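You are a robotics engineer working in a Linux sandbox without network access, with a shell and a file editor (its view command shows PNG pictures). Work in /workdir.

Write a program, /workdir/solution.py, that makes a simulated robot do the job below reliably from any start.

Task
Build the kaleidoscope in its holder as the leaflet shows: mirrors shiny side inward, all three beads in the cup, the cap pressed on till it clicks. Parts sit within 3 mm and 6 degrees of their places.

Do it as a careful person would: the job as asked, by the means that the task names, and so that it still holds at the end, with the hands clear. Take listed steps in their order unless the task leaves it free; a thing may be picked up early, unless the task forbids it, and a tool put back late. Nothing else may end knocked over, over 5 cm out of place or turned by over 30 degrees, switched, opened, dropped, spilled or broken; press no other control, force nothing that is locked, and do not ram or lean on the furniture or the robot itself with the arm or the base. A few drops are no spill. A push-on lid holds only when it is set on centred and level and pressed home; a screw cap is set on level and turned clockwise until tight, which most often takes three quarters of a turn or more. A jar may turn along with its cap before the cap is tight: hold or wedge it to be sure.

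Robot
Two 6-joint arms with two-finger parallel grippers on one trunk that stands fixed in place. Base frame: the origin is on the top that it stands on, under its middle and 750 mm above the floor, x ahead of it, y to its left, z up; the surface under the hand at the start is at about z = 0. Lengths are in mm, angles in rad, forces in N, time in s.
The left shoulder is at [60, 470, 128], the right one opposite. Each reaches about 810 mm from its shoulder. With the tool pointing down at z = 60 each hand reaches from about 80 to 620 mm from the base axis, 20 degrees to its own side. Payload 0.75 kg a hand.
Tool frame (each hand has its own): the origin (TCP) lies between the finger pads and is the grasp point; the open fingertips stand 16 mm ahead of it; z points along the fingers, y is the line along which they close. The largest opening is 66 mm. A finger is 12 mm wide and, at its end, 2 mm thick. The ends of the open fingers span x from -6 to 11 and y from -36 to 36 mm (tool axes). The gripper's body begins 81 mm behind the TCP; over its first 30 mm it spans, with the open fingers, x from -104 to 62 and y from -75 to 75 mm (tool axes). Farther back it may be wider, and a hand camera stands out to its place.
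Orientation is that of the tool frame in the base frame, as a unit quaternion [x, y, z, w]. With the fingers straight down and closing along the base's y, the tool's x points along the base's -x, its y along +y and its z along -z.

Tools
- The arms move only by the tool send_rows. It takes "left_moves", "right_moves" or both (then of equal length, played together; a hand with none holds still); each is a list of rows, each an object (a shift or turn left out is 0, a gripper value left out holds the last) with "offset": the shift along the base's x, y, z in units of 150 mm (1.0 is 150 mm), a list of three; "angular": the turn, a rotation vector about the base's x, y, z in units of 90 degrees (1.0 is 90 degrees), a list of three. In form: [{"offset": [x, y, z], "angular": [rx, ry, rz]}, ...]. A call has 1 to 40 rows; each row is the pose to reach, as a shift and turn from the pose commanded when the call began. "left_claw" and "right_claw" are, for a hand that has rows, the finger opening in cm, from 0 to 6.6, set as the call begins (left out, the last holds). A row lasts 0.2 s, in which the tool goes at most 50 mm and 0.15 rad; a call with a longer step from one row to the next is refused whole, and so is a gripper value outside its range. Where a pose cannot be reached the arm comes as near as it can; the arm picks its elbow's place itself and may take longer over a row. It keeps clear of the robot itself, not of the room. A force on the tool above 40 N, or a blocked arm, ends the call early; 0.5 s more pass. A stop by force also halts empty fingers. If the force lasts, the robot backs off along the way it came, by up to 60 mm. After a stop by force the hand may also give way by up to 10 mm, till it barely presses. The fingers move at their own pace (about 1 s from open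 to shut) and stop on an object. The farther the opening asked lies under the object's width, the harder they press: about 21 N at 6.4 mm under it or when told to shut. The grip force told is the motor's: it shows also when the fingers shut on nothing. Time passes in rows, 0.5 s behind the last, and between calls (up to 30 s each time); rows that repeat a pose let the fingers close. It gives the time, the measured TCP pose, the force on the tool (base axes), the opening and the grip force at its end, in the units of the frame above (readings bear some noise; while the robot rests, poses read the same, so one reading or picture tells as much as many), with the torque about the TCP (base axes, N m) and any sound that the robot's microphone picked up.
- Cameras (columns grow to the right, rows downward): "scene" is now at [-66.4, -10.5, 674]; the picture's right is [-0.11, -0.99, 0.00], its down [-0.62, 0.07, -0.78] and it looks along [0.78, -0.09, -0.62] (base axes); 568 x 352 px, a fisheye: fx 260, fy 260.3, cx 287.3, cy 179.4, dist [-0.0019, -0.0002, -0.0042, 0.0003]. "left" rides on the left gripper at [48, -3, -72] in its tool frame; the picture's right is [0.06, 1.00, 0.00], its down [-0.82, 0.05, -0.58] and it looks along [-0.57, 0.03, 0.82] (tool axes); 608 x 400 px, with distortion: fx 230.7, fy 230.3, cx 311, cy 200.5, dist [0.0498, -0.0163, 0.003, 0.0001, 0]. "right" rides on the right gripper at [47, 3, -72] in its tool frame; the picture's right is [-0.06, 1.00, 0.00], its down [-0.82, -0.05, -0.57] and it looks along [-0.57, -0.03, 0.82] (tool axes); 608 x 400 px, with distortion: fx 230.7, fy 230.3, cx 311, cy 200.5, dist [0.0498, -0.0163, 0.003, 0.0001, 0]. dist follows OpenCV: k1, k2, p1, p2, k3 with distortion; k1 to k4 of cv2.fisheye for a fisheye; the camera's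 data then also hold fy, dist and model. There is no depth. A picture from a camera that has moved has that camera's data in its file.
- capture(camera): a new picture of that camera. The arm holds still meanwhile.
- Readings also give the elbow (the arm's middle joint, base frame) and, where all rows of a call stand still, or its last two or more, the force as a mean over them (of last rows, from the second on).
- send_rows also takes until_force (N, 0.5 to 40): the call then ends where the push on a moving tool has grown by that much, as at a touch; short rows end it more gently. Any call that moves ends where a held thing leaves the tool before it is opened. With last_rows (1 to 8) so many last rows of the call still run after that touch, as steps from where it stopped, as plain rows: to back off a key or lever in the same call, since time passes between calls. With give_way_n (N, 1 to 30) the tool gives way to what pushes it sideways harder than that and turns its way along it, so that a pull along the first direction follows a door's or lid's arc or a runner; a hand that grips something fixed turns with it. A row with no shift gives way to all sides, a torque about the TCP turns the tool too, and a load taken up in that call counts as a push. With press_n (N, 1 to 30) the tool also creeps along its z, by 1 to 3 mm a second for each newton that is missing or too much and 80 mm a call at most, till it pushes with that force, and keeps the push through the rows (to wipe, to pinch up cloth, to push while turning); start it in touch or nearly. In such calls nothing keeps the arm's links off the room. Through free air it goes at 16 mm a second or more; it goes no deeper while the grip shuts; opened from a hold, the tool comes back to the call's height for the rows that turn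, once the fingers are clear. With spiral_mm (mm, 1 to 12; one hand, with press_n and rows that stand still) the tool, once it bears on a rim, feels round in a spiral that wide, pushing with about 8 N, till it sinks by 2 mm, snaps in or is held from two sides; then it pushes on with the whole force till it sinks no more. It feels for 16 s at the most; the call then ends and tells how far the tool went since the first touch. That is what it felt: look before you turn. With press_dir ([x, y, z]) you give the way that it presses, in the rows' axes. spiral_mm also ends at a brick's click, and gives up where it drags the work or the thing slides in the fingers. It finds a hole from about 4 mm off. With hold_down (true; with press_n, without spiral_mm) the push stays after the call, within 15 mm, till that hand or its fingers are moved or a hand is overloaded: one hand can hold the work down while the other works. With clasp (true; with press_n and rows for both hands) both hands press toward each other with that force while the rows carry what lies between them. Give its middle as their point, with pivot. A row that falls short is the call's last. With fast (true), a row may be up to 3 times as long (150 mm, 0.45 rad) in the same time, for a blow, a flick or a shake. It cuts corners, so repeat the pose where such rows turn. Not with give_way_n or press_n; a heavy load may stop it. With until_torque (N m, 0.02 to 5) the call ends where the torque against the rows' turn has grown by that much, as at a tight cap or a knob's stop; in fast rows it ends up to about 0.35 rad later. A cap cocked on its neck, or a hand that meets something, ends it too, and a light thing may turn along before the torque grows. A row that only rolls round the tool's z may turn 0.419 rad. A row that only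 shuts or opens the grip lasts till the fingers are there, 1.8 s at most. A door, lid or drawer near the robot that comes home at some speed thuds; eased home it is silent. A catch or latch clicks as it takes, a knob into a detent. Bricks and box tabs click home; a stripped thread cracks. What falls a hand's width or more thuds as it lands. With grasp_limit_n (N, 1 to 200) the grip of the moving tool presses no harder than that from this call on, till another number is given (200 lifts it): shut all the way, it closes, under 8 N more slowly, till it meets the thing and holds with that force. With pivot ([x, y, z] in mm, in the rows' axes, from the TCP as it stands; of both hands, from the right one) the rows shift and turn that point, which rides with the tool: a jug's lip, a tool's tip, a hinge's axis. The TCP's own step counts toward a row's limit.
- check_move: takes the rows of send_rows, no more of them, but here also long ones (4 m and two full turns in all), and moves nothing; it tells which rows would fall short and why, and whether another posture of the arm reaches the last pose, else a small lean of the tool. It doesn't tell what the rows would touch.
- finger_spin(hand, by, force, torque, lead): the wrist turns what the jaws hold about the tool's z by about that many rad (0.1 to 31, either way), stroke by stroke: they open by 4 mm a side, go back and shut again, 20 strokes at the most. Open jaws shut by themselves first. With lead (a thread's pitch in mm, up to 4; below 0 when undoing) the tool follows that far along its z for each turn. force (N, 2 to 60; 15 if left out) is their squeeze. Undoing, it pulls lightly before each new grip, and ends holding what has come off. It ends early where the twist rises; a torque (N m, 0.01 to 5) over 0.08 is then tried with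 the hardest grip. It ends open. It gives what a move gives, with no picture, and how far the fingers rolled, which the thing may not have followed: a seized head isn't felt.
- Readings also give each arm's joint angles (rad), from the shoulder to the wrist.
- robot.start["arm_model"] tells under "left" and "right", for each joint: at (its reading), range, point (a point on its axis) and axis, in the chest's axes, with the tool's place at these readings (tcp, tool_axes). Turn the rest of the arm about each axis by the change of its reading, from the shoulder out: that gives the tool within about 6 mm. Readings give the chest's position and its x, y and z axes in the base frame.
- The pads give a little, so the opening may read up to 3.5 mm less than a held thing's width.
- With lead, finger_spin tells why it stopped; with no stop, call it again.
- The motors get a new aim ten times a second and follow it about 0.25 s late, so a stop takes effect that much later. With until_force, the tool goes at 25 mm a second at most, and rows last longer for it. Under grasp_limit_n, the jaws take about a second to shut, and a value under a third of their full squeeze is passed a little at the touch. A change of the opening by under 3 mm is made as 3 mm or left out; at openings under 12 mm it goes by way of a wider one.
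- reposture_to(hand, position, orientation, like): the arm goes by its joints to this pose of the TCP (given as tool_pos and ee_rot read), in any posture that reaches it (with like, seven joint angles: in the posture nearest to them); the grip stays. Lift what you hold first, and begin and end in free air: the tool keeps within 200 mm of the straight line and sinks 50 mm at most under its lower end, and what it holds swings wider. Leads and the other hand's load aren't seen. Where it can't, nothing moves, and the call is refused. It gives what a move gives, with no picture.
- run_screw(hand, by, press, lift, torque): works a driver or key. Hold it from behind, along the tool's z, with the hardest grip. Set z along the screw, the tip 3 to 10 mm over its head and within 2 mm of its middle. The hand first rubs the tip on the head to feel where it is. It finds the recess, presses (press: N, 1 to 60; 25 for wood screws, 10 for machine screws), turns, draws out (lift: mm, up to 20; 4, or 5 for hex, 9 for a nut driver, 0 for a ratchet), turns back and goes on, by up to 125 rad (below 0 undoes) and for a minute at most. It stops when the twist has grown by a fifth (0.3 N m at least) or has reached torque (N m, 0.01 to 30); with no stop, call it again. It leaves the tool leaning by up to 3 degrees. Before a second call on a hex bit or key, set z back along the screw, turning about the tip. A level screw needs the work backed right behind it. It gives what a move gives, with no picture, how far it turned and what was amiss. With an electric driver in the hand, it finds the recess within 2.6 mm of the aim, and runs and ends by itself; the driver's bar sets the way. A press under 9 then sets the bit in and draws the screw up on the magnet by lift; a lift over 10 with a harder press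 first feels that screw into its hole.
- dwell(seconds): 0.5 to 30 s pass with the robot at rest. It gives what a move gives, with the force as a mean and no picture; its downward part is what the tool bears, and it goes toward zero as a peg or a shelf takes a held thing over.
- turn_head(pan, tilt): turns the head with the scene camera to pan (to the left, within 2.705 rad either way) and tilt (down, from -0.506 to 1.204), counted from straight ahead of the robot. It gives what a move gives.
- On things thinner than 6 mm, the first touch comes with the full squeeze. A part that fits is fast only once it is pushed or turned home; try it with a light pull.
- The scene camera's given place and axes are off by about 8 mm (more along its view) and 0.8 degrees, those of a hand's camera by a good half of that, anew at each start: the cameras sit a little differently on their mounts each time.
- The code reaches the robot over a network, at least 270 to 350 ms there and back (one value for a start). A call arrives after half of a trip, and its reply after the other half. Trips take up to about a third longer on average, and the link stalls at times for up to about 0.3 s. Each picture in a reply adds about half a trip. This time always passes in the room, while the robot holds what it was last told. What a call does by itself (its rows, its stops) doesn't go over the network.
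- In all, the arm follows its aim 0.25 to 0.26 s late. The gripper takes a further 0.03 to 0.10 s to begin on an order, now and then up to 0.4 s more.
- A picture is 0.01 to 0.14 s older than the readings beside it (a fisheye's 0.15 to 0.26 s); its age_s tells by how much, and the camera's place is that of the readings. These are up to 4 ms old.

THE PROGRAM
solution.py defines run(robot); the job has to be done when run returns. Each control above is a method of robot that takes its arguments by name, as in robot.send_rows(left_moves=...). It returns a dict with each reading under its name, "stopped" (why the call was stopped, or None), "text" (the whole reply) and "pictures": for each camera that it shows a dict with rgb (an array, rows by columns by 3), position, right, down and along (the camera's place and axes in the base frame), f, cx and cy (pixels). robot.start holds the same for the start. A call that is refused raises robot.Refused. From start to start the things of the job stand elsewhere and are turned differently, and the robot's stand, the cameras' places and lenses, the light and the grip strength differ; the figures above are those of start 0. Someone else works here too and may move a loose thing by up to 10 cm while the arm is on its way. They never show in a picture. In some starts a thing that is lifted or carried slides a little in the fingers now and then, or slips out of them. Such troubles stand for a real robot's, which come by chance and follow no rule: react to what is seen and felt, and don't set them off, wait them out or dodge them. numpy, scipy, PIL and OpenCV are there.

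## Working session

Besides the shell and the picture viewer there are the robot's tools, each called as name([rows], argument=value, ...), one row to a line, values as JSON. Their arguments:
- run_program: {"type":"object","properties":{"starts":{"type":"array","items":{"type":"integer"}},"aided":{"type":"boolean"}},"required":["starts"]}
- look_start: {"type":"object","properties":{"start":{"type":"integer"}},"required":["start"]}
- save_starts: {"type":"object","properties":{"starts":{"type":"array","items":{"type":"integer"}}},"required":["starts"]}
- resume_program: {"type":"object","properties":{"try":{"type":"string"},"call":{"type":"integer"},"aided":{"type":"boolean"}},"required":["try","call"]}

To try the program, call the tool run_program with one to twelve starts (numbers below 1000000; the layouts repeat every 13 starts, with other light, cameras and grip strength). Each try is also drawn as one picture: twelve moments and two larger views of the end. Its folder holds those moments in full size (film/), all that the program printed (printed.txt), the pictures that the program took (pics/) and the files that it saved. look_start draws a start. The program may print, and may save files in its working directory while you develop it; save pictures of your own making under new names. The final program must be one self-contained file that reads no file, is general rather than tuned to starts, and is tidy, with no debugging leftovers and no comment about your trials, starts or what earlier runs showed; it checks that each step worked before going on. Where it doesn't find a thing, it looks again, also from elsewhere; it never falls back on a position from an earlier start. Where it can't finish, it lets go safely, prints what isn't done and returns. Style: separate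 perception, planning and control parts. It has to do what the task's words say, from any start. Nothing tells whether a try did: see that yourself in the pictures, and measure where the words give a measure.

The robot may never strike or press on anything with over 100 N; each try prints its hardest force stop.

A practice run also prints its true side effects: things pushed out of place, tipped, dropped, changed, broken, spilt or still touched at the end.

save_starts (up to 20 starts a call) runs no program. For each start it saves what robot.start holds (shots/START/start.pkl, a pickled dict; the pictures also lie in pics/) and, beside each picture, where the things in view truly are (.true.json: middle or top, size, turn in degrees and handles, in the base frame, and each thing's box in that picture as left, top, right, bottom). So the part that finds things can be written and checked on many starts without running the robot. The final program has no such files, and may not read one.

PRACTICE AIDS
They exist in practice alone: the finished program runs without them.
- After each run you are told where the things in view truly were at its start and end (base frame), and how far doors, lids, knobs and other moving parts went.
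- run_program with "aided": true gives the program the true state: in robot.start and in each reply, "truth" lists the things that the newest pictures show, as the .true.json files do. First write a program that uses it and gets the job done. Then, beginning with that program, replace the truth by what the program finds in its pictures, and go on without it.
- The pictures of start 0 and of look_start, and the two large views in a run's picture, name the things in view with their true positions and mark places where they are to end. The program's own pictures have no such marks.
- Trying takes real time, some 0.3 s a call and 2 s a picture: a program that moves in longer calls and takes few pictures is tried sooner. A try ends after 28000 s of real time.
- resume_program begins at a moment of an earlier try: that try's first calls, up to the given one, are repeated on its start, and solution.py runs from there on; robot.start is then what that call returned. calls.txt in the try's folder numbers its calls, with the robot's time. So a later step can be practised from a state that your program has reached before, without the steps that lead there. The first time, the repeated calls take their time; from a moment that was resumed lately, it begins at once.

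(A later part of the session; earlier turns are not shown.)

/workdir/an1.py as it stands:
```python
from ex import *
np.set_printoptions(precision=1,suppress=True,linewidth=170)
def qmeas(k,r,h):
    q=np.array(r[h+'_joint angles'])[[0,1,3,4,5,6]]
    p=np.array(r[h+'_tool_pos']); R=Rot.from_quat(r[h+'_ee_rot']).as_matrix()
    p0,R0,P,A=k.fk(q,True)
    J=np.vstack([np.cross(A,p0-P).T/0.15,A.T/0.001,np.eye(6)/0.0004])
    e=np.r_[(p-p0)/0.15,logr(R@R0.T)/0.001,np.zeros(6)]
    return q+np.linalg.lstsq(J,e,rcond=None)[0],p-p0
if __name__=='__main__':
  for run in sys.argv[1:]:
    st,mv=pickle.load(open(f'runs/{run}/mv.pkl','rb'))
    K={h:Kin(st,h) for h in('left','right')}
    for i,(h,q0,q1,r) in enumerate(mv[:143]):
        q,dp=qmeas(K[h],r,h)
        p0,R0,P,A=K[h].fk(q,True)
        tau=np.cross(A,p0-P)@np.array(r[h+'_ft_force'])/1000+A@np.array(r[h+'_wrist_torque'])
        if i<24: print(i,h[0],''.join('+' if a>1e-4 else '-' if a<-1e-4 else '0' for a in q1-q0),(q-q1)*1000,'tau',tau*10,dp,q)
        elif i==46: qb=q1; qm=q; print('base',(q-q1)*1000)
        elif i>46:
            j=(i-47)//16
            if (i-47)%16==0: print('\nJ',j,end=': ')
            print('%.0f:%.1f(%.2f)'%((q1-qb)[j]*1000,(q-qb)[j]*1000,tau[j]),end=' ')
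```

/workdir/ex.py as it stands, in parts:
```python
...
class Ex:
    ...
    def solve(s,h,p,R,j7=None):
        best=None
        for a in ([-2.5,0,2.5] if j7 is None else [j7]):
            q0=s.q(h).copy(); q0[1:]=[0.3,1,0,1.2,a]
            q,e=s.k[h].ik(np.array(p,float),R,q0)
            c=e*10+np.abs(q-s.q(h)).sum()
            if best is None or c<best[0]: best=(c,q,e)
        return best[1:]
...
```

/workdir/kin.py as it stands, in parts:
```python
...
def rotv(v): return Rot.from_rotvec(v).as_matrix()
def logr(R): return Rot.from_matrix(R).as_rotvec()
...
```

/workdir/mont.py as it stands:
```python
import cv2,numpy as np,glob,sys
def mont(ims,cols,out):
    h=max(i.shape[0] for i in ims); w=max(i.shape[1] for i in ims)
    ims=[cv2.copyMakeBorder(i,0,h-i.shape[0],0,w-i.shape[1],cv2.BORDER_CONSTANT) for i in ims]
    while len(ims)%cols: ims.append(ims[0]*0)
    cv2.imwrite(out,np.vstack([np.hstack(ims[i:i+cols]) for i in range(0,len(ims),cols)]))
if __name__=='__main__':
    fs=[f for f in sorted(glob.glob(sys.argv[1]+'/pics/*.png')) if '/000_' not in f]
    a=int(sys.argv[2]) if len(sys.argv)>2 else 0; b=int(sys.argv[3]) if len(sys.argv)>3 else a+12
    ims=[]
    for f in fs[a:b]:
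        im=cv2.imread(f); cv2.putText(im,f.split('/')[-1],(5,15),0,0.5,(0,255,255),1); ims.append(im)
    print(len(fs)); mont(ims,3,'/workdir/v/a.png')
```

```bash
cd /workdir; cat > an2.py <<'E'
from an1 import *
for run in sys.argv[1:]:
    st,mv=pickle.load(open(f'runs/{run}/mv.pkl','rb'))
    K={h:Kin(st,h) for h in('left','right')}
    qb=mv[46][2]; pb,Rb=K['left'].fk(qb)
    for i,(h,q0,q1,r) in enumerate(mv[:143]):
        q,dp=qmeas(K[h],r,h)
        if 46<i<80 or 110<i<127: print(i,round(r['clock'],1),(q1-qb)*1000,(q-qb)*1000,np.array(r[h+'_tool_pos'])-pb,K[h].fk(q1)[0]-pb,r[h+'_ft_force'])
E
python3 an2.py 005_start0
```

```text
47 99.3 [4. 0. 0. 0. 0. 0.] [-1.  12.7 10.1  0.9  7.5 -3.3] [ -1.    1.5 -12.9] [-1.8 -1.6 -0. ] [-2.2, 4.4, -0.6]
48 100.5 [8. 0. 0. 0. 0. 0.] [ 3.4 12.8 10.2 -2.4  2.5  1.5] [ -1.9  -0.4 -12.4] [-3.6 -3.3  0. ] [1.7, -0.2, 1.6]
49 101.5 [12.  0.  0.  0.  0.  0.] [ 7.1 12.6 10.6 -1.5  2.9  1.4] [ -3.9  -1.6 -12.5] [-5.4 -4.9  0. ] [-1.1, 2.5, 0.2]
50 102.6 [16.  0.  0.  0.  0.  0.] [10.4 12.5 10.2 -1.6  4.5  1.2] [ -5.5  -2.9 -12.5] [-7.2 -6.5 -0. ] [-1.3, 2.3, -0.8]
51 103.7 [20.  0.  0.  0.  0.  0.] [14.7 12.7 10.3 -1.5  5.5  3.5] [ -7.6  -4.7 -12.8] [-9.  -8.1  0. ] [-2.5, 4.0, -0.4]
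52 104.8 [24.  0.  0.  0.  0.  0.] [19.1 12.1 12.  -1.7  0.6  1.4] [ -9.2  -6.6 -12.4] [-10.8  -9.7  -0. ] [2.2, -1.2, 1.8]
53 105.8 [20.  0.  0.  0.  0.  0.] [19.2 12.3 12.1  0.2  0.5  0.2] [ -9.4  -6.8 -12.6] [-9.  -8.1  0. ] [2.7, -3.5, 3.4]
54 106.8 [16.  0.  0.  0.  0.  0.] [19.5 12.6 11.8  4.4  2.2 -1.7] [-10.   -7.5 -12.9] [-7.2 -6.5 -0. ] [-1.3, -0.1, 0.0]
55 108.0 [12.  0.  0.  0.  0.  0.] [17.6 12.6 13.8  0.7 -2.7 -3.5] [ -8.5  -6.7 -13.1] [-5.4 -4.9  0. ] [-0.8, -1.0, 0.8]
56 109.0 [8. 0. 0. 0. 0. 0.] [12.  13.2 13.2  5.5 -0.9 -3.6] [ -6.6  -4.6 -13.2] [-3.6 -3.3  0. ] [-0.6, 0.2, 0.1]
57 110.1 [4. 0. 0. 0. 0. 0.] [ 5.6 13.6 13.6  7.2  2.5 -6.8] [ -4.5  -1.8 -14.1] [-1.8 -1.6 -0. ] [-2.1, 1.6, 0.5]
58 111.2 [0. 0. 0. 0. 0. 0.] [ 5.1 13.6 13.4  2.4  0.3 -5.5] [ -3.3  -1.5 -13.7] [0. 0. 0.] [-2.0, 1.0, 1.6]
59 112.3 [-4.  0.  0.  0.  0.  0.] [-1.1 14.3 12.1  4.3  4.5 -5.8] [ -1.2   1.2 -14.3] [ 1.8  1.6 -0. ] [-1.7, 3.2, -0.9]
60 113.4 [-8.  0.  0.  0.  0.  0.] [-3.2 14.5 12.   0.7  4.5 -3.6] [  0.2   2.3 -14.4] [ 3.5  3.3 -0. ] [-5.8, 5.3, -1.8]
61 114.4 [-12.   0.   0.   0.   0.   0.] [-6.  14.3 12.  -1.4  2.6 -5.6] [  1.8   3.5 -14. ] [5.3 4.9 0. ] [-0.1, -0.3, 0.9]
62 115.5 [0. 0. 0. 0. 0. 0.] [-6.1 14.3 12.   0.7  2.5  1.5] [  1.6   3.3 -14. ] [0. 0. 0.] [-1.0, 1.4, 1.0]
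63 116.5 [0. 4. 0. 0. 0. 0.] [-6.1 14.3 11.8  0.6 -2.6  1.5] [  2.3   2.6 -13.2] [ 0.2 -0.3 -2.4] [1.3, 0.7, 2.3]
64 117.6 [0. 8. 0. 0. 0. 0.] [-5.2 15.  12.   0.3  2.5  1.4] [  1.4   3.2 -14.4] [ 0.5 -0.5 -4.8] [-3.6, 5.5, 1.2]
65 118.7 [ 0. 12.  0.  0.  0.  0.] [-5.3 19.6 12.3  0.4  0.7  1.4] [  1.9   2.8 -17.2] [ 0.7 -0.7 -7.3] [-5.4, 5.6, -0.6]
66 119.8 [ 0. 16.  0.  0.  0.  0.] [-4.8 22.7 12.  -1.5 -2.5  1.5] [  2.5   2.  -18.5] [ 0.9 -1.  -9.7] [-0.8, 2.8, 2.5]
67 120.9 [ 0. 20.  0.  0.  0.  0.] [-4.7 26.1 11.7  4.3  2.3 -1.9] [  1.5   1.8 -20.9] [  1.1  -1.2 -12.1] [-1.5, 2.5, 2.2]
68 122.1 [ 0. 24.  0.  0.  0.  0.] [-4.8 28.1 12.   4.3 -4.5 -1.7] [  2.1   1.1 -21.5] [  1.3  -1.4 -14.5] [0.3, -0.6, 3.9]
69 123.2 [ 0. 20.  0.  0.  0.  0.] [-4.5 28.3 12.2  4.3 -0.3 -1.8] [  1.5   1.5 -22.2] [  1.1  -1.2 -12.1] [-4.7, 5.3, -0.3]
70 124.3 [ 0. 16.  0.  0.  0.  0.] [-4.4 28.5 12.3  4.4  5.8 -1.8] [  0.8   2.1 -23.1] [ 0.9 -1.  -9.7] [-4.7, 6.5, -1.3]
71 125.3 [ 0. 12.  0.  0.  0.  0.] [-4.6 28.4 11.9 -1.5  7.5  0.3] [  1.5   2.8 -23.1] [ 0.7 -0.7 -7.3] [-7.0, 8.7, -3.3]
72 126.4 [0. 8. 0. 0. 0. 0.] [-4.4 28.2 12.1  4.4  7.6 -1.8] [  0.6   2.3 -23. ] [ 0.5 -0.5 -4.8] [-5.1, 6.1, -3.6]
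73 127.4 [0. 4. 0. 0. 0. 0.] [-4.3 28.2 11.7 -2.3  5.3  1.5] [  1.7   2.4 -22.6] [ 0.2 -0.3 -2.4] [2.4, -0.4, -1.3]
74 128.5 [0. 0. 0. 0. 0. 0.] [-4.2 28.1 11.6 -2.6  9.3  1.2] [  1.3   2.8 -22.9] [0. 0. 0.] [-1.5, 2.1, -4.3]
75 129.5 [ 0. -4.  0.  0.  0.  0.] [-4.4 28.1  9.9  5.5  9.5 -3.6] [  0.5   2.  -22.3] [-0.2  0.3  2.4] [0.6, 0.0, -3.6]
76 130.6 [ 0. -8.  0.  0.  0.  0.] [-4.1 27.9 10.2  2.6  2.8 -3.7] [  1.2   1.6 -21.4] [-0.5  0.5  4.8] [4.9, -3.8, -4.1]
77 131.6 [  0. -12.   0.   0.   0.   0.] [-4.2 27.6  9.6  2.6  9.4 -3.4] [  0.7   2.1 -21.7] [-0.7  0.8  7.3] [1.0, -0.8, -6.2]
78 132.7 [0. 0. 0. 0. 0. 0.] [-4.  26.6 10.  -2.7  5.4  0.3] [  1.8   2.3 -21. ] [0. 0. 0.] [0.8, 1.8, -3.2]
79 133.7 [0. 0. 4. 0. 0. 0.] [-3.4 26.4  9.8 -4.5  4.4  0.3] [  1.9   2.  -20.6] [-0.4  0.5 -1.7] [4.8, -5.4, 1.2]
111 167.1 [0. 0. 0. 0. 8. 0.] [-1.3 21.2 11.8 -1.3  9.3 -3.6] [ -0.5   1.9 -18.9] [-0.8  0.9 -1. ] [1.4, -0.7, -0.6]
112 168.1 [ 0.  0.  0.  0. 16.  0.] [-1.1 20.9 11.8 -1.2 19.5 -3.5] [ -1.9   3.1 -19.9] [-1.7  1.8 -2. ] [-4.7, 4.8, -3.9]
113 169.3 [ 0.  0.  0.  0. 24.  0.] [-0.9 20.8 11.3 -1.2 22.9 -3.5] [ -2.2   3.2 -20.1] [-2.5  2.7 -3. ] [0.1, -0.3, -1.4]
114 170.3 [ 0.  0.  0.  0. 32.  0.] [-1.2 21.1 11.7  0.7 26.3 -3.6] [ -2.7   3.6 -20.8] [-3.4  3.6 -4. ] [6.5, -6.2, 3.1]
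115 171.3 [ 0.  0.  0.  0. 40.  0.] [-1.4 21.  11.5  2.5 35.2 -3.6] [ -3.7   4.5 -21.7] [-4.3  4.5 -5. ] [5.8, -6.4, 3.0]
116 172.3 [ 0.  0.  0.  0. 48.  0.] [-1.3 21.1 11.6  2.6 46.2 -3.5] [ -5.    5.7 -23.1] [-5.1  5.4 -6. ] [-0.8, 0.4, -1.2]
117 173.4 [ 0.  0.  0.  0. 40.  0.] [-1.4 20.8 11.3  2.5 37.1 -3.8] [ -3.8   4.7 -21.6] [-4.3  4.5 -5. ] [6.2, -5.6, 2.4]
118 174.4 [ 0.  0.  0.  0. 32.  0.] [-1.6 20.6 11.3  2.4 39.1 -3.7] [ -4.    5.1 -21.8] [-3.4  3.6 -4. ] [-2.2, 2.8, -2.4]
119 175.6 [ 0.  0.  0.  0. 24.  0.] [-1.1 20.6 11.4 -1.3 33.1 -3.7] [ -3.3   4.6 -21.1] [-2.5  2.7 -3. ] [-1.3, 2.4, -2.0]
120 176.7 [ 0.  0.  0.  0. 16.  0.] [-1.2 21.1 10.2  2.7 19.7 -3.5] [ -2.2   2.7 -19.4] [-1.7  1.8 -2. ] [-0.2, 0.5, 0.2]
121 177.7 [0. 0. 0. 0. 8. 0.] [-1.  21.1 10.1  0.8  9.7 -3.4] [ -1.    1.5 -18.1] [-0.8  0.9 -1. ] [2.0, -1.8, 0.9]
122 178.8 [0. 0. 0. 0. 0. 0.] [-0.8 21.   9.9  0.9  9.5 -3.5] [ -1.    1.3 -17.9] [0. 0. 0.] [-1.4, 1.5, -1.2]
123 179.8 [ 0.  0.  0.  0. -8.  0.] [-1.  21.1 10.   4.5 -7.4 -3.8] [  0.6  -0.8 -16. ] [ 0.8 -0.9  1. ] [6.7, -6.4, 2.0]
124 180.8 [  0.   0.   0.   0. -16.   0.] [ -1.4  20.1  12.6   4.6 -20.2  -5.5] [  1.8  -1.8 -15.1] [ 1.7 -1.8  2.1] [7.5, -6.3, 2.8]
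125 182.0 [  0.   0.   0.   0. -24.   0.] [ -1.1  19.8  14.2   2.6 -20.6  -3.6] [  1.8  -1.6 -15.5] [ 2.5 -2.6  3.1] [-3.5, 4.0, -2.5]
126 183.0 [0. 0. 0. 0. 0. 0.] [-0.9 19.5 14.1  0.6  0.6 -3.5] [ -0.5   0.9 -17.8] [0. 0. 0.] [-1.4, 2.1, -2.6]
```

```bash
cd /workdir; python3 mont.py runs/005_start5 8 20; cat > col.py <<'E'
import cv2,json,numpy as np,pickle
from kin import *
np.set_printoptions(precision=2,suppress=True,linewidth=170)
def proj(p,P):
    X=(np.atleast_2d(P)-p['position'])@np.array([p['right'],p['down'],p['along']]).T
    K=np.array([[p['f'],0,p['cx']],[0,p['fy'],p['cy']],[0,0,1.]])
    if p['model']=='fisheye': return cv2.fisheye.projectPoints(X[None].astype(float),np.zeros(3),np.zeros(3),K,np.array(p['dist']))[0][0]
    return cv2.projectPoints(X.astype(float),np.zeros(3),np.zeros(3),K,np.array(p['dist']))[0][:,0]
for s in range(13):
    d=pickle.load(open(f'shots/{s}/start.pkl','rb'))
    for c in('left','right','scene'):
        p=d['pictures'][c]; T=json.load(open(f'shots/{s}/pics/000_{c}.true.json'))['things']
        e=[]
        for t in T:
            if 'box' in t and t['name'] in('glass bead','grip collar','bead cup','end cap'):
                b=t['box']; e.append(np.array([b[0]+b[2],b[1]+b[3]])/2-proj(p,np.array(t['centre']))[0])
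        print(s,c,p['f'],p['cx'],p['cy'],p['dist'][:2],np.median(e,0) if e else None, end=' | ')
    print()
E
python3 col.py
```

```text
94
0 left 230.7 311.0 200.5 [ 0.05 -0.02] [  4.36 -10.85] | 0 right 230.7 311.0 200.5 [ 0.05 -0.02] [11.81 -7.49] | 0 scene 260.0 287.3 179.4 [-0. -0.] [-3.33 -1.28] | 
1 left 230.7 311.0 200.5 [ 0.05 -0.02] [-10.69 -13.08] | 1 right 230.7 311.0 200.5 [ 0.05 -0.02] [-3.31  2.69] | 1 scene 260.0 287.3 179.4 [-0. -0.] [-3.35 -0.2 ] | 
2 left 230.7 311.0 200.5 [ 0.05 -0.02] [-8.59  1.3 ] | 2 right 230.7 311.0 200.5 [ 0.05 -0.02] [-0.7   1.83] | 2 scene 260.0 287.3 179.4 [-0. -0.] [-0.74  1.21] | 
3 left 230.7 311.0 200.5 [ 0.05 -0.02] [-6.76 -0.84] | 3 right 230.7 311.0 200.5 [ 0.05 -0.02] [-13.38  -6.02] | 3 scene 260.0 287.3 179.4 [-0. -0.] [-0.16 -0.49] | 
4 left 230.7 311.0 200.5 [ 0.05 -0.02] [7.22 8.95] | 4 right 230.7 311.0 200.5 [ 0.05 -0.02] [-8.91 18.17] | 4 scene 260.0 287.3 179.4 [-0. -0.] [ 3.2  -2.54] | 
5 left 230.7 311.0 200.5 [ 0.05 -0.02] [-5.92 -8.25] | 5 right 230.7 311.0 200.5 [ 0.05 -0.02] [-21.34  17.64] | 5 scene 260.0 287.3 179.4 [-0. -0.] [ 1.43 -4.05] | 
6 left 230.7 311.0 200.5 [ 0.05 -0.02] [21.66 -2.22] | 6 right 230.7 311.0 200.5 [ 0.05 -0.02] [-7.05 -1.55] | 6 scene 260.0 287.3 179.4 [-0. -0.] [0.89 2.1 ] | 
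7 left 230.7 311.0 200.5 [ 0.05 -0.02] [17.19  7.04] | 7 right 230.7 311.0 200.5 [ 0.05 -0.02] None | 7 scene 260.0 287.3 179.4 [-0. -0.] [-0.75 -3.54] | 
8 left 230.7 311.0 200.5 [ 0.05 -0.02] [-0.24  8.04] | 8 right 230.7 311.0 200.5 [ 0.05 -0.02] [-6.77 -5.91] | 8 scene 260.0 287.3 179.4 [-0. -0.] [-3.53  2.97] | 
9 left 230.7 311.0 200.5 [ 0.05 -0.02] [4.14 9.67] | 9 right 230.7 311.0 200.5 [ 0.05 -0.02] [-18.85   8.94] | 9 scene 260.0 287.3 179.4 [-0. -0.] [-4.76  1.85] | 
10 left 230.7 311.0 200.5 [ 0.05 -0.02] [-0.92 15.09] | 10 right 230.7 311.0 200.5 [ 0.05 -0.02] [-4.96 -0.57] | 10 scene 260.0 287.3 179.4 [-0. -0.] [0.53 2.8 ] | 
11 left 230.7 311.0 200.5 [ 0.05 -0.02] [-4.25 -7.81] | 11 right 230.7 311.0 200.5 [ 0.05 -0.02] [-9.41  2.62] | 11 scene 260.0 287.3 179.4 [-0. -0.] [-0.94 -2.9 ] | 
12 left 230.7 311.0 200.5 [ 0.05 -0.02] [ 2.44 -8.2 ] | 12 right 230.7 311.0 200.5 [ 0.05 -0.02] [20.91 -3.17] | 12 scene 260.0 287.3 179.4 [-0. -0.] [-2.15 -0.84] | 
```

View /workdir/v/a.png

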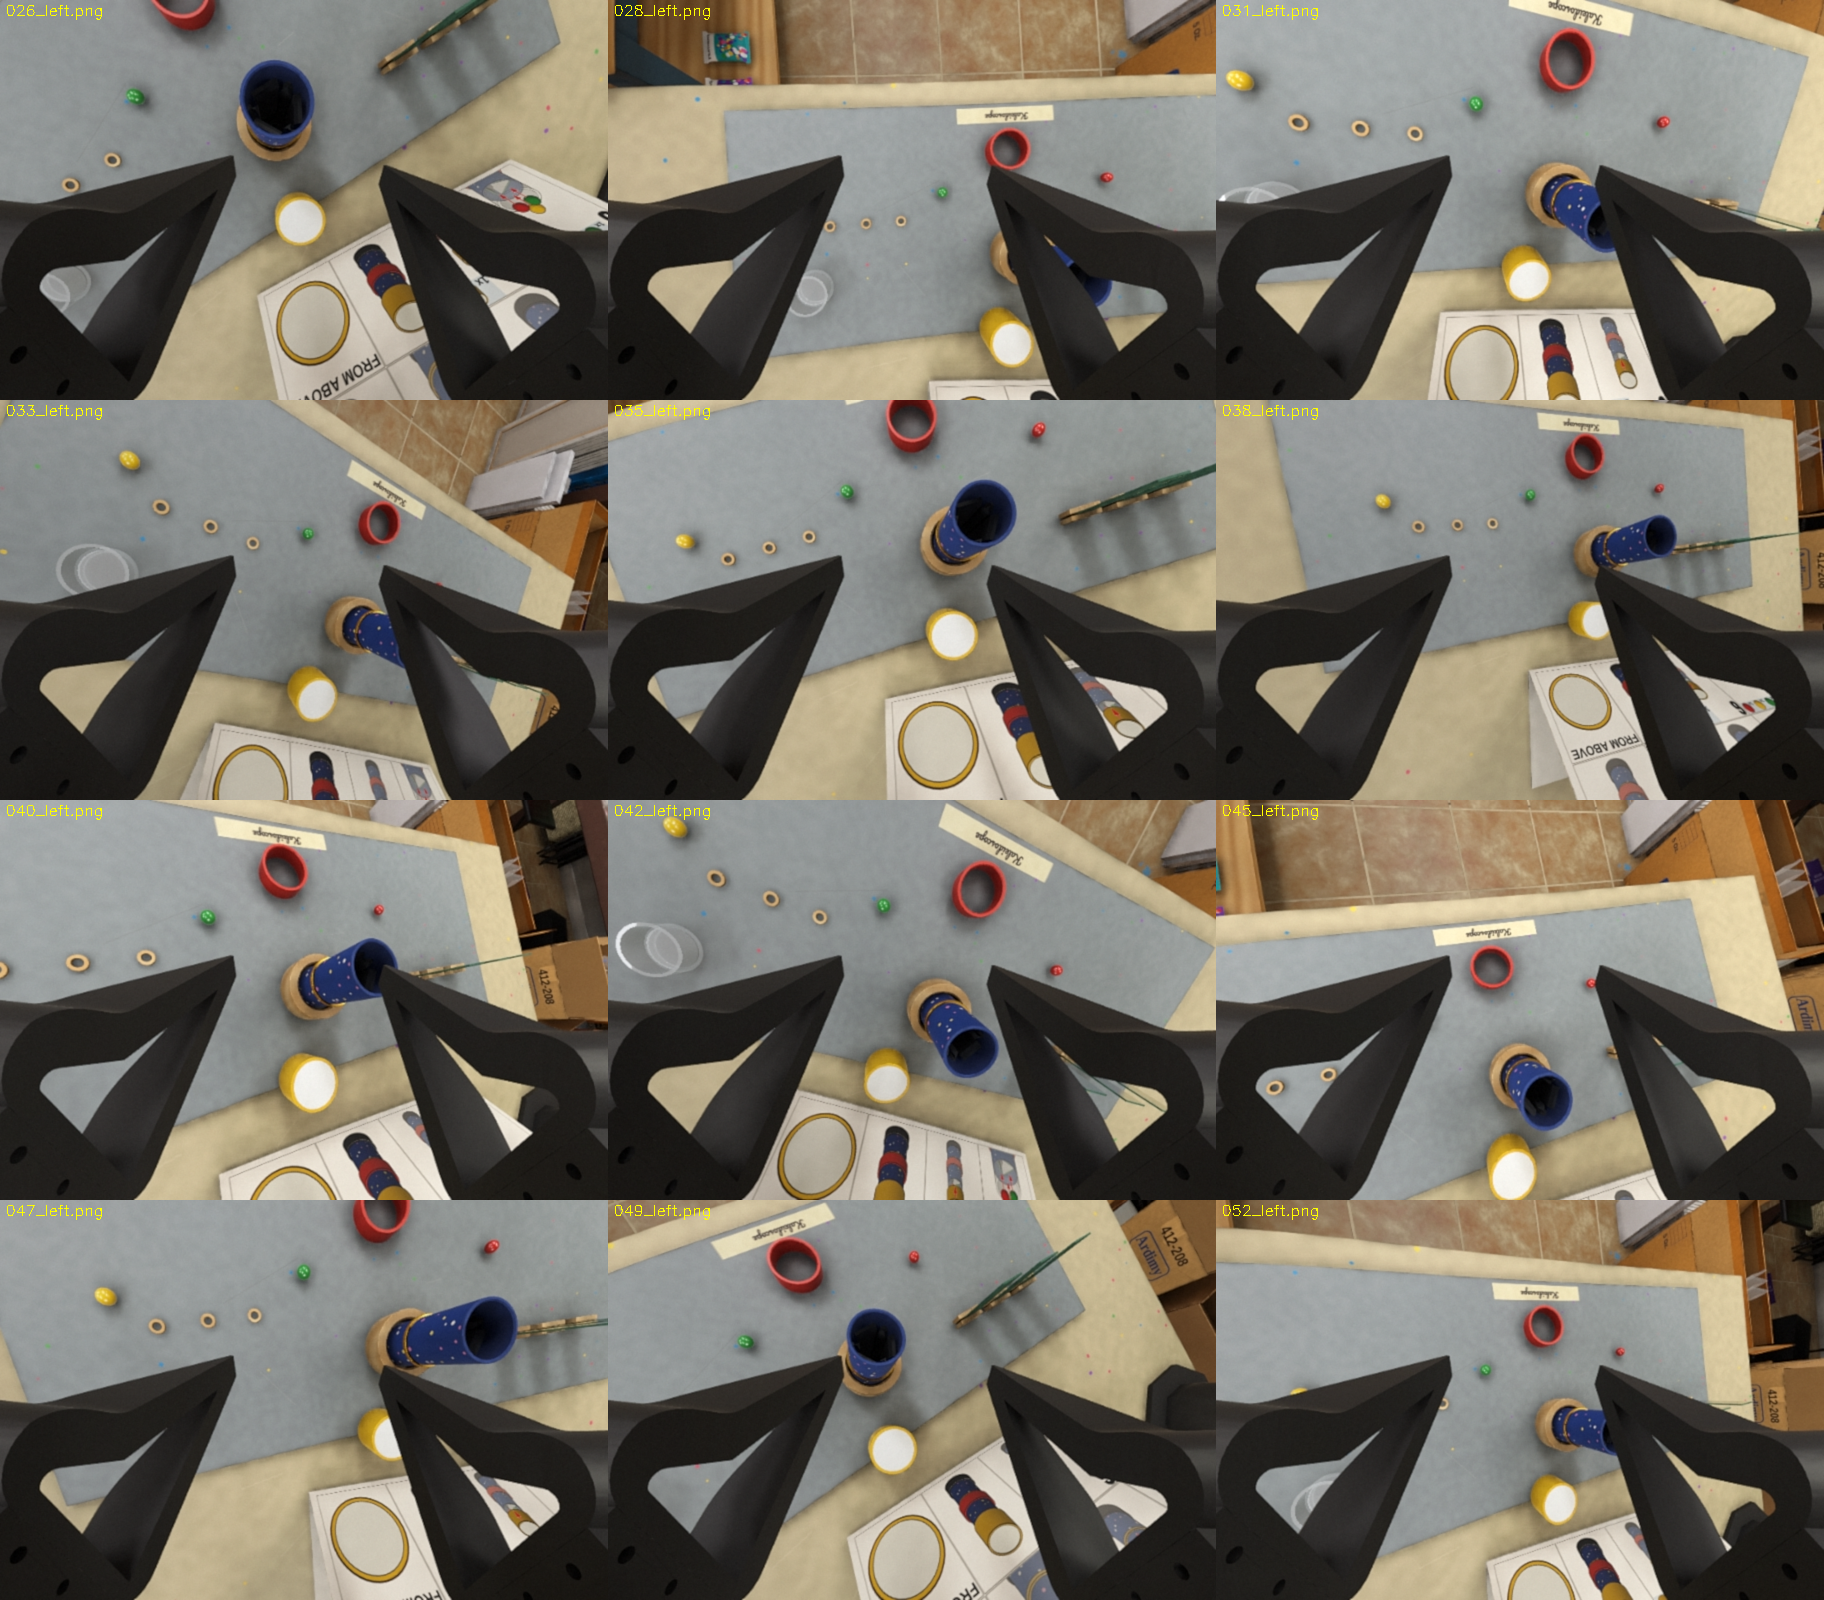

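```bash
cd /workdir; cat > vis0.py <<'E'
import cv2,numpy as np,pickle,sys
from kin import *
from scipy.ndimage import map_coordinates
np.set_printoptions(precision=2,suppress=True,linewidth=170)
def ramp(x,a,b): return np.clip((x-a)/(b-a),0,1)
class View:
    def __init__(s,p):
        s.p=p; s.rgb=p['rgb'].astype(np.float32); s.h,s.w=s.rgb.shape[:2]
        s.R=Rot.from_matrix(np.array([p['right'],p['down'],p['along']]).T).as_matrix(); s.t=np.array(p['position'],float)
        s.R0,s.t0=s.R.copy(),s.t.copy(); s.lens=np.zeros(4)
        s.dist=np.array(p['dist'])
    def project(s,P,R=None,t=None,lens=None):
        R=s.R if R is None else R; t=s.t if t is None else t; lens=s.lens if lens is None else lens
        X=(P-t)@R; z=np.maximum(X[:,2],1e-3); x=X[:,0]/z; y=X[:,1]/z; r2=x*x+y*y
        k1,k2,p1,p2,k3=s.dist; bad=(X[:,2]<10)|(r2>3)
        r2=np.minimum(r2,3)
        g=1+(k1+lens[3])*r2+k2*r2*r2
        u=(x*g+2*p1*x*y+p2*(r2+2*x*x))*s.p['f']*(1+lens[0])+s.p['cx']+lens[1]; v=(y*g+p1*(r2+2*y*y)+2*p2*x*y)*s.p['fy']*(1+lens[0])+s.p['cy']+lens[2]
        return np.c_[u,v]
    def inside(s,P,m=3):
        X=(P-s.t)@s.R; px=s.project(P)
        return (X[:,2]>10)&(X[:,0]**2+X[:,1]**2<2.9*X[:,2]**2)&(px[:,0]>m)&(px[:,0]<s.w-1-m)&(px[:,1]>m)&(px[:,1]<s.h-1-m)
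    def classes(s,pts):
        sm=cv2.GaussianBlur(s.rgb,(0,0),0.8)
        px=s.project(pts)[s.inside(pts)].astype(int); c=sm[px[:,1],px[:,0]]; L=c.mean(1)
        c=c[L>0.55*np.percentile(L,80)]; w=np.log(c[:,0]+1)-np.log(c[:,2]+1)
        c=c[np.abs(w-np.percentile(w,25))<0.1]; s.ref=np.median(c,0)
        n=sm/s.ref+0.03; lg=np.log(n); s.L=n.mean(2); s.u=lg[...,0]-lg[...,1]; s.v=lg[...,2]-lg[...,1]
        warm=s.u-s.v; lit=ramp(s.L,0.3,0.45)
        s.m=dict(board=lit*ramp(np.hypot(s.u,s.v),0.22,0.12),warm=ramp(warm,0.15,0.3)*ramp(s.L,0.2,0.35),
            blue=ramp(s.v-s.u/2,0.25,0.45), red=ramp(s.u,0.55,0.8), lit=lit, yellow=ramp(-s.v,0.7,1.0)*ramp(s.u,0.7,0.5)*lit,
            wood=ramp(warm,0.4,0.6)*ramp(s.u,0.7,0.55)*ramp(s.L,0.2,0.35))
        s.m['other']=np.maximum(s.m['board'],s.m['warm'])
    def find(s,P,N,a,b,rng):
        """P points, N 3D direction from class a to class b, T tangent"""
        P,T,N=P,N[0],N[1]
        px=s.project(P); tg=s.project(P+0.1*T)-px; n=np.c_[-tg[:,1],tg[:,0]]; n/=np.linalg.norm(n,axis=1)[:,None]+1e-12
        n*=np.sign(((s.project(P+0.1*N)-px)*n).sum(1))[:,None]
        d=np.arange(-rng-3,rng+3.01,0.5); tt=np.c_[n[:,1],-n[:,0]]
        G=(px[:,None]+d[None,:,None]*n[:,None]).astype(np.float32)
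        look=lambda im,o=0:cv2.remap(im,(G+o*tt[:,None]).astype(np.float32),None,cv2.INTER_LINEAR,borderMode=cv2.BORDER_CONSTANT)
        c=(look(s.rgb,-1)+look(s.rgb)+look(s.rgb,1))/3/s.ref
        ma,mb=look(s.m[a].astype(np.float32)),look(s.m[b].astype(np.float32))
        g=np.linalg.norm(c[:,4:]-c[:,:-4],axis=2)[:,3:-3]
        cl=(ma[:,:-10]*mb[:,10:])
        dd=d[5:-5]
        pk=np.zeros_like(g,bool); pk[:,1:-1]=(g[:,1:-1]>=g[:,:-2])&(g[:,1:-1]>g[:,2:])
        sc=pk*np.minimum(g,0.4)*cl*np.exp(-0.5*(dd/(rng+1))**2)
        i=sc.argmax(1).clip(1,len(dd)-2); r=np.arange(len(P))
        g0,g1,g2=g[r,i-1],g[r,i],g[r,i+1]
        off=dd[i]+0.25*(g0-g2)/np.minimum(g0-2*g1+g2,-1e-6)
        ok=(sc[r,i]>0.04)&(cl[r,i]>0.3)&s.inside(P)
        return ok,px+off[:,None]*n,n
def seg(a,b,out,step):
    a,b=np.array(a,float),np.array(b,float); n=max(2,int(np.linalg.norm(b-a)/step)); f=(np.arange(n)+.5)/n
    T=(b-a)/np.linalg.norm(b-a)
    return a+f[:,None]*(b-a),np.tile(T,(n,1)),np.tile(np.array(out,float),(n,1))
def rect(x0,x1,y0,y1,z,step):
    S=[seg([x0,y0,z],[x0,y1,z],[-1,0,0],step),seg([x1,y0,z],[x1,y1,z],[1,0,0],step),seg([x0,y0,z],[x1,y0,z],[0,-1,0],step),seg([x0,y1,z],[x1,y1,z],[0,1,0],step)]
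    return [np.vstack(a) for a in zip(*S)]
def circ(c,r,n):
    a=np.arange(n)*2*np.pi/n; N=np.c_[np.cos(a),np.sin(a),0*a]
    return np.array(c)+r*N,np.c_[-N[:,1],N[:,0],0*a],N
def lsq(f,x,sig,it=4,c=1.0):
    x=np.array(x,float); x0=np.zeros_like(x); sig=np.array(sig,float)
    for _ in range(it):
        r=f(x); J=np.array([(f(x+np.eye(len(x))[i]*sig[i]*1e-3)-r)/1e-3 for i in range(len(x))]).T
        w=1/(1+(r/c)**2)/c**2
        H=J.T@(J*w[:,None])+np.eye(len(x))
        x=x-sig*np.linalg.solve(H,J.T@(w*r)+(x-x0)/sig)
    return x,np.linalg.inv(H)*np.outer(sig,sig)
E
cat > an3.py <<'E'
from vis0 import *
O=np.array([470.,25,0])
def model(v,G):
    M=[]
    P,T,N=rect(-110,230,-400,400,9,12); M.append((P+O,T,N,'board','warm'))
    P,T,N=circ([0,0,141],G.get('R',25),40); k=((v.t-O-P)*N).sum(1)<0; 
    if k.any(): M.append(((P+O)[k],T[k],N[k],'blue','other'))
    return M
def locate(v,model,G={},sched=(35,20,10,5,3)):
    xs,ys=np.meshgrid(np.linspace(-90,210,20),np.linspace(-380,380,40)); v.classes(np.c_[xs.ravel(),ys.ravel(),0*xs.ravel()+9]+O)
    x=np.zeros(6); R0,t0=v.R,v.t
    for rng in sched:
        A=[]
        for P,T,N,a,b in model(v,G):
            ok,q,n=v.find(P,(T,N),a,b,rng); A.append((P[ok],q[ok],n[ok]))
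        P,q,n=[np.vstack(a) for a in zip(*A)]
        f=lambda x:((v.project(P,rotv(x[3:])@R0,t0+x[:3])-q)*n).sum(1)
        x,C=lsq(f,x,[12]*3+[.05]*3,c=max(0.6,rng/6)); v.R,v.t=rotv(x[3:])@R0,t0+x[:3]
    v.obs=P,q,n; v.res=f(x); v.C=C
    return x
def draw(v,M,z=1):
    im=cv2.resize(np.ascontiguousarray(v.p['rgb'][...,::-1]),None,fx=z,fy=z,interpolation=cv2.INTER_CUBIC)
    for P,*_ in M:
        for p in v.project(P)[v.inside(P)]: cv2.circle(im,(int((p[0]+.5)*z),int((p[1]+.5)*z)),1,(255,0,255),-1)
    for p in v.obs[1]: cv2.circle(im,(int((p[0]+.5)*z),int((p[1]+.5)*z)),1,(0,255,0),-1)
    return im
if __name__=='__main__':
    from mont import mont
    log=pickle.load(open(f'runs/{sys.argv[1]}/log.pkl','rb')); ims=[]; tops=[]
    for i,(h,p,r,_) in enumerate(log[8:22]+log[55:69]):
        v=View(p); x=locate(v,model)
        print(i,h,x[:3],np.degrees(x[3:]),len(v.res),np.median(np.abs(v.res)).round(2),np.sqrt(np.diag(v.C))[:3],v.ref)
        xs,ys=np.meshgrid(np.arange(-420,420,.5),np.arange(-130,250,.5)); P=np.c_[ys.ravel(),xs.ravel(),9+0*xs.ravel()]+O
        px=v.project(P); px[~v.inside(P)]=-10
        t=cv2.remap(v.rgb/v.ref*140,px.reshape(*xs.shape,2).astype(np.float32),None,cv2.INTER_LINEAR); t[t.mean(2)<60]=np.nan; tops.append(t)
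    cv2.imwrite('v/a.png',np.nan_to_num(np.nanmedian(tops,0)).clip(0,255)[...,::-1].astype(np.uint8))
E
python3 an3.py 005_start0 2>&1 | grep -v Warn
```

```text
  cv2.imwrite('v/a.png',np.nan_to_num(np.nanmedian(tops,0)).clip(0,255)[...,::-1].astype(np.uint8))
0 left [-8.49 -3.83  2.38] [ 0.31 -1.96 -0.29] 78 0.15 [0.66 0.2  0.55] [114.02 120.14 119.79]
1 left [-10.82  -8.04   4.48] [ 0.83 -2.35 -0.68] 121 0.25 [1.6  0.64 0.28] [140.2  148.26 147.01]
2 left [-9.74 -5.97  3.98] [ 0.45 -2.38 -0.31] 88 0.17 [0.56 0.53 0.43] [119.47 126.74 125.58]
3 left [-9.95 -9.03  4.7 ] [ 0.31 -2.39 -1.15] 98 0.13 [0.82 0.87 0.43] [132.7  140.48 139.22]
4 left [-11.16  -6.02   3.35] [ 0.03 -2.17 -0.89] 78 0.2 [0.42 0.21 0.15] [128.97 136.8  135.35]
5 left [-10.56  -4.1    4.51] [ 0.83 -2.32 -0.28] 128 0.1 [0.43 0.35 0.22] [130.98 138.67 137.85]
6 left [-12.08  -3.93   4.27] [ 0.19 -2.25 -1.29] 100 0.12 [0.34 0.52 0.33] [124.16 131.53 131.11]
7 left [-9.75 -8.14  3.98] [ 0.26 -2.59 -0.2 ] 100 0.08 [0.41 0.3  0.28] [130.39 138.31 137.32]
8 left [-11.91  -6.42   2.62] [ 0.35 -2.36 -0.35] 124 0.12 [0.46 0.25 0.23] [126.1  133.81 132.43]
9 left [-10.42  -4.13   4.08] [ 0.51 -2.39 -0.53] 80 0.14 [0.36 0.25 0.13] [122.4  129.49 128.37]
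10 left [-11.8   -3.78   3.65] [ 0.35 -2.25 -0.28] 96 0.16 [0.3  0.24 0.33] [131.31 138.4  138.11]
11 left [-9.81 -4.74  3.52] [ 0.88 -2.16 -0.22] 124 0.19 [0.69 0.67 0.26] [126.98 134.24 133.01]
12 left [-10.7   -7.13   4.84] [ 0.36 -2.45 -1.07] 121 0.13 [0.4  0.34 0.19] [131.8  139.28 138.55]
13 left [-10.4   -3.44   3.84] [-0.06 -2.29 -0.18] 93 0.2 [0.37 0.29 0.35] [127.34 135.05 133.59]
14 right [0.98 4.97 4.71] [-0.42  1.66 -1.27] 125 0.09 [0.37 0.29 0.13] [119.42 126.65 129.27]
15 right [1.46 3.14 6.18] [-0.05  1.6  -1.1 ] 165 0.22 [0.4  0.3  0.21] [128.11 136.58 139.32]
16 right [1.32 4.91 3.41] [-1.02  0.59 -2.22] 77 0.15 [5.01 4.12 2.41] [108.5  115.74 117.93]
17 right [2.12 4.6  4.89] [-0.41  1.68 -1.48] 150 0.1 [0.49 0.31 0.18] [119.7  127.67 130.52]
18 right [2.96 4.31 4.71] [-0.71  1.31 -1.85] 122 0.11 [0.49 0.33 0.17] [115.3  122.28 124.81]
19 right [2.41 3.96 4.37] [-0.96  1.57 -1.24] 90 0.09 [0.33 0.39 0.31] [123.84 131.96 134.97]
20 right [1.18 4.24 6.1 ] [-0.88  1.32 -1.74] 106 0.15 [0.41 0.42 0.31] [110.27 117.51 120.07]
21 right [2.38 4.82 4.71] [-0.59  1.19 -1.78] 118 0.08 [0.34 0.29 0.12] [123.54 131.56 134.  ]
22 right [1.69 5.38 4.14] [-0.92  1.27 -1.83] 83 0.07 [0.63 0.26 0.18] [112.2  119.1  121.57]
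23 right [1.53 4.52 5.2 ] [-0.28  1.74 -1.15] 138 0.1 [0.44 0.33 0.21] [119.95 127.48 130.36]
24 right [3.63 4.86 4.23] [-0.78  1.08 -2.23] 107 0.09 [0.48 0.94 0.17] [123.55 131.71 134.12]
25 right [1.54 4.4  4.62] [-0.84  1.64 -1.21] 98 0.09 [0.55 0.47 0.21] [127.21 134.82 137.2 ]
26 right [1.25 4.68 4.2 ] [-0.94  1.59 -1.39] 118 0.09 [0.42 0.28 0.24] [118.45 125.73 127.17]
27 right [3.25 5.1  4.26] [-0.98  1.19 -1.82] 83 0.12 [0.32 0.76 0.11] [112.43 119.71 121.63]
```

View /workdir/v/a.png

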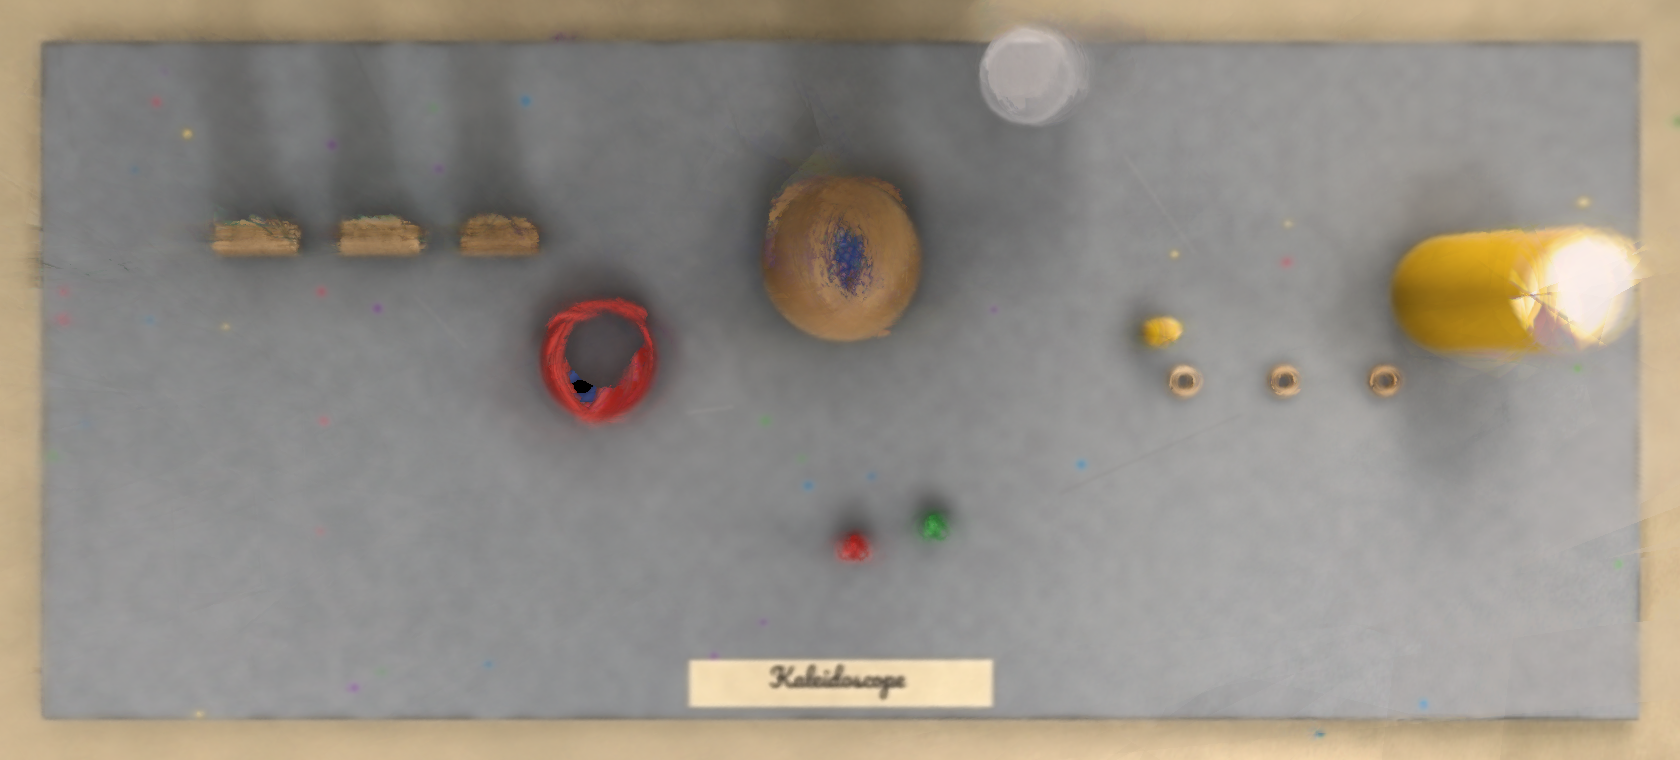

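```bash
cd /workdir; cat >> vis0.py <<'E'
def cyl(eye,c,r,z0,z1,n=36,step=6,top=True,bottom=True,sides=True):
    """silhouette of an upright cylinder"""
    out=[]
    for z,use,far in((z1,top,True),(z0,bottom,False)):
        P,T,N=circ([c[0],c[1],z],r,n); back=((eye-P)*N).sum(1)<0
        cap=eye[2]>z if far else eye[2]<z
        k=back if cap else ~back
        if use: out.append((P[k],T[k],N[k] if True else N[k]))
        if use: 
            e=out[-1]; out[-1]=(e[0],e[1],e[2]*abs(eye[2]-z)/100+np.array([0,0,1 if far else -1]))
    d=eye[:2]-np.array(c[:2]); D=np.linalg.norm(d)
    if D>r and sides:
        for sg in(1,-1):
            a=np.arctan2(d[1],d[0])+sg*np.arccos(r/D); N=np.array([np.cos(a),np.sin(a),0]); b=np.array([c[0],c[1],0])+r*N
            out.append(seg(b+[0,0,z0],b+[0,0,z1],N,step))
    return [np.vstack(a) for a in zip(*out)]
E
cat > an4.py <<'E'
from an3 import *
G0=dict(R=25,lx0=200,lx1=223.5,ly=76,rx=60,ry=222,rp=50,rr=8.5,rz=12,hr=39.5,hz=43,hi=29,tz=141,bz=9,gz=65,gr=28)
def full(v,G,eye=None):
    M=[]; eye=(v.t-O) if eye is None else eye
    M.append((*rect(-110,230,-400,400,G['bz'],12),'board','warm'))
    M.append((*rect(G['lx0'],G['lx1'],-G['ly'],G['ly'],G['bz'],8),'warm','board'))
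    for i in(-1,0,1): M.append((*cyl(eye,[G['rx'],G['ry']+i*G['rp']],G['rr'],9,G['rz'],12,sides=False),'warm','board'))
    M.append((*cyl(eye,[0,0],G['hr'],9,G['hz'],36),'wood','board'))
    M.append((*cyl(eye,[0,0],G['R'],75,G['tz'],48,bottom=False),'blue','other'))
    return [(P+O,T,N,a,b) for P,T,N,a,b in M]
def bundle(views,G,free,lensfree=True):
    from scipy.optimize import least_squares
    G=dict(G)
    for outer in range(3):
        H=0;g=0; nf=len(free); rs=[]
        for v in views:
            locate2(v,G,(3,2))
            eye=v.t-O; M=full(v,G,eye); A=[v.find(P,(T,N),a,b,2) for P,T,N,a,b in M]
            ok,q,n=[np.concatenate(a) for a in zip(*A)]
            def f(x):
                GG=dict(G); GG.update({k:G[k]+x[6+i] for i,k in enumerate(free)})
                P=np.vstack([m[0] for m in full(v,GG,eye)])
                if len(P)!=len(ok): return None
                return ((v.project(P,rotv(x[3:6])@v.R,v.t+x[:3],v.lens+x[6+nf:])-q)*n).sum(1)[ok]
            x=np.zeros(10+nf); r=f(x); 
            D=[f(x+np.eye(len(x))[i]*1e-5) for i in range(len(x))]
            if any(d is None for d in D): continue
            J=(np.array(D)-r).T/1e-5; w=1/(1+(r/.4)**2)/.09; rs.append(r)
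            Hh=J.T@(J*w[:,None]); gg=J.T@(w*r); Hh[:6,:6]+=np.diag([1e-2]*3+[400]*3)
            S=Hh[6:,:6]@np.linalg.inv(Hh[:6,:6]); H=H+Hh[6:,6:]-S@Hh[:6,6:]; g=g+gg[6:]-S@gg[:6]
        H=H+np.diag([.01]*nf+([1e2,1e-2,1e-2,1e2] if lensfree else [1e14]*4)); d=-np.linalg.solve(H,g)
        for i,k in enumerate(free): G[k]+=d[i]
        for v in views: v.lens=v.lens+d[nf:]
    print({k:round(float(G[k]),2) for k in free},views[0].lens*[100,1,1,100],np.sqrt(np.diag(np.linalg.inv(H)))[nf:]*[100,1,1,100],np.median(np.abs(np.concatenate(rs))))
    return G
def locate2(v,G,sched):
    R0,t0=v.R0,v.t0; x=np.r_[v.t-t0,logr(v.R@R0.T)]
    for rng in sched:
        A=[]
        for P,T,N,a,b in full(v,G):
            if len(P)==0: continue
            ok,q,n=v.find(P,(T,N),a,b,rng); A.append((P[ok],q[ok],n[ok]))
        P,q,n=[np.vstack(a) for a in zip(*A)]
        f=lambda x:((v.project(P,rotv(x[3:])@R0,t0+x[:3])-q)*n).sum(1)
        x,C=lsq(f,x,[12]*3+[.05]*3,c=max(0.4,rng/6)); v.R,v.t=rotv(x[3:])@R0,t0+x[:3]
    v.obs=P,q,n; v.res=f(x); v.C=C
if __name__=='__main__':
  out={}
  for run in sys.argv[1:]:
    log=pickle.load(open(f'runs/{run}/log.pkl','rb'))
    for hand in('left','right'):
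        vs=[]
        for h,p,r,_ in log:
            if h!=hand: continue
            v=View(p); v.r=r; locate(v,model); locate2(v,G0,(6,4,3)); v.rgb=v.rgb; vs.append(v)
            v.m={k:a.astype(np.float16) for k,a in v.m.items()}
        bundle(vs[:23],G0,[k for k in G0 if k not in('hi','gz','gr','bz','tz')],False)
        G=bundle(vs[:23],G0,[k for k in G0 if k not in('hi','gz','gr','bz','tz')])
        for v in vs: v.lens=vs[0].lens; locate2(v,G,(3,2))
        out[run,hand]=[(v.R,v.t,v.R0,v.t0,v.C,v.r) for v in vs]
  pickle.dump(out,open('poses.pkl','wb'))
E
time python3 an4.py 005_start0 005_start5 2>&1 | grep -v Warn
```

```text
{'R': 25.03, 'lx0': 199.7, 'lx1': 223.25, 'ly': 75.96, 'rx': 60.09, 'ry': 221.02, 'rp': 50.23, 'rr': 7.2, 'rz': 11.71, 'hr': 39.99, 'hz': 43.05} [ 0. -0. -0. -0.] [0. 0. 0. 0.] 0.15826892852193575
{'R': 25.03, 'lx0': 199.7, 'lx1': 223.27, 'ly': 76.02, 'rx': 60.01, 'ry': 221.01, 'rp': 50.24, 'rr': 7.18, 'rz': 12.04, 'hr': 39.94, 'hz': 43.22} [ 0.12 -0.5  -0.37  0.  ] [0.07 0.08 0.09 0.02] 0.15981063245888458
{'R': 24.98, 'lx0': 199.71, 'lx1': 223.2, 'ly': 75.83, 'rx': 59.88, 'ry': 220.45, 'rp': 49.92, 'rr': 7.31, 'rz': 12.53, 'hr': 39.88, 'hz': 43.22} [ 0.  0. -0. -0.] [0. 0. 0. 0.] 0.11247539147294297
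{'R': 25.01, 'lx0': 199.73, 'lx1': 223.24, 'ly': 75.87, 'rx': 59.8, 'ry': 220.31, 'rp': 50.02, 'rr': 7.33, 'rz': 12.55, 'hr': 39.9, 'hz': 43.02} [ 0.17 -0.12 -0.93 -0.05] [0.05 0.08 0.09 0.02] 0.11173738166470314
{'R': 24.96, 'lx0': 199.73, 'lx1': 223.41, 'ly': 76.0, 'rx': 60.31, 'ry': 220.86, 'rp': 50.11, 'rr': 7.19, 'rz': 12.26, 'hr': 40.02, 'hz': 43.02} [ 0. -0. -0.  0.] [0. 0. 0. 0.] 0.15867379307348306
{'R': 25.03, 'lx0': 199.75, 'lx1': 223.44, 'ly': 76.08, 'rx': 60.31, 'ry': 221.05, 'rp': 50.14, 'rr': 7.19, 'rz': 12.23, 'hr': 40.06, 'hz': 42.95} [ 0.47 -0.29 -0.46  0.07] [0.06 0.08 0.09 0.02] 0.15666311979000963
{'R': 24.89, 'lx0': 199.73, 'lx1': 223.45, 'ly': 76.07, 'rx': 60.23, 'ry': 220.67, 'rp': 49.96, 'rr': 7.81, 'rz': 10.78, 'hr': 39.95, 'hz': 43.16} [ 0. -0. -0. -0.] [0. 0. 0. 0.] 0.13455314188731066
{'R': 24.91, 'lx0': 199.68, 'lx1': 223.45, 'ly': 76.1, 'rx': 60.14, 'ry': 220.41, 'rp': 50.01, 'rr': 7.77, 'rz': 10.93, 'hr': 39.99, 'hz': 42.86} [ 0.33  0.01 -0.67 -0.11] [0.06 0.08 0.09 0.02] 0.13294222950391163
real	0m51.866s
user	0m50.436s
sys	0m1.109s
```

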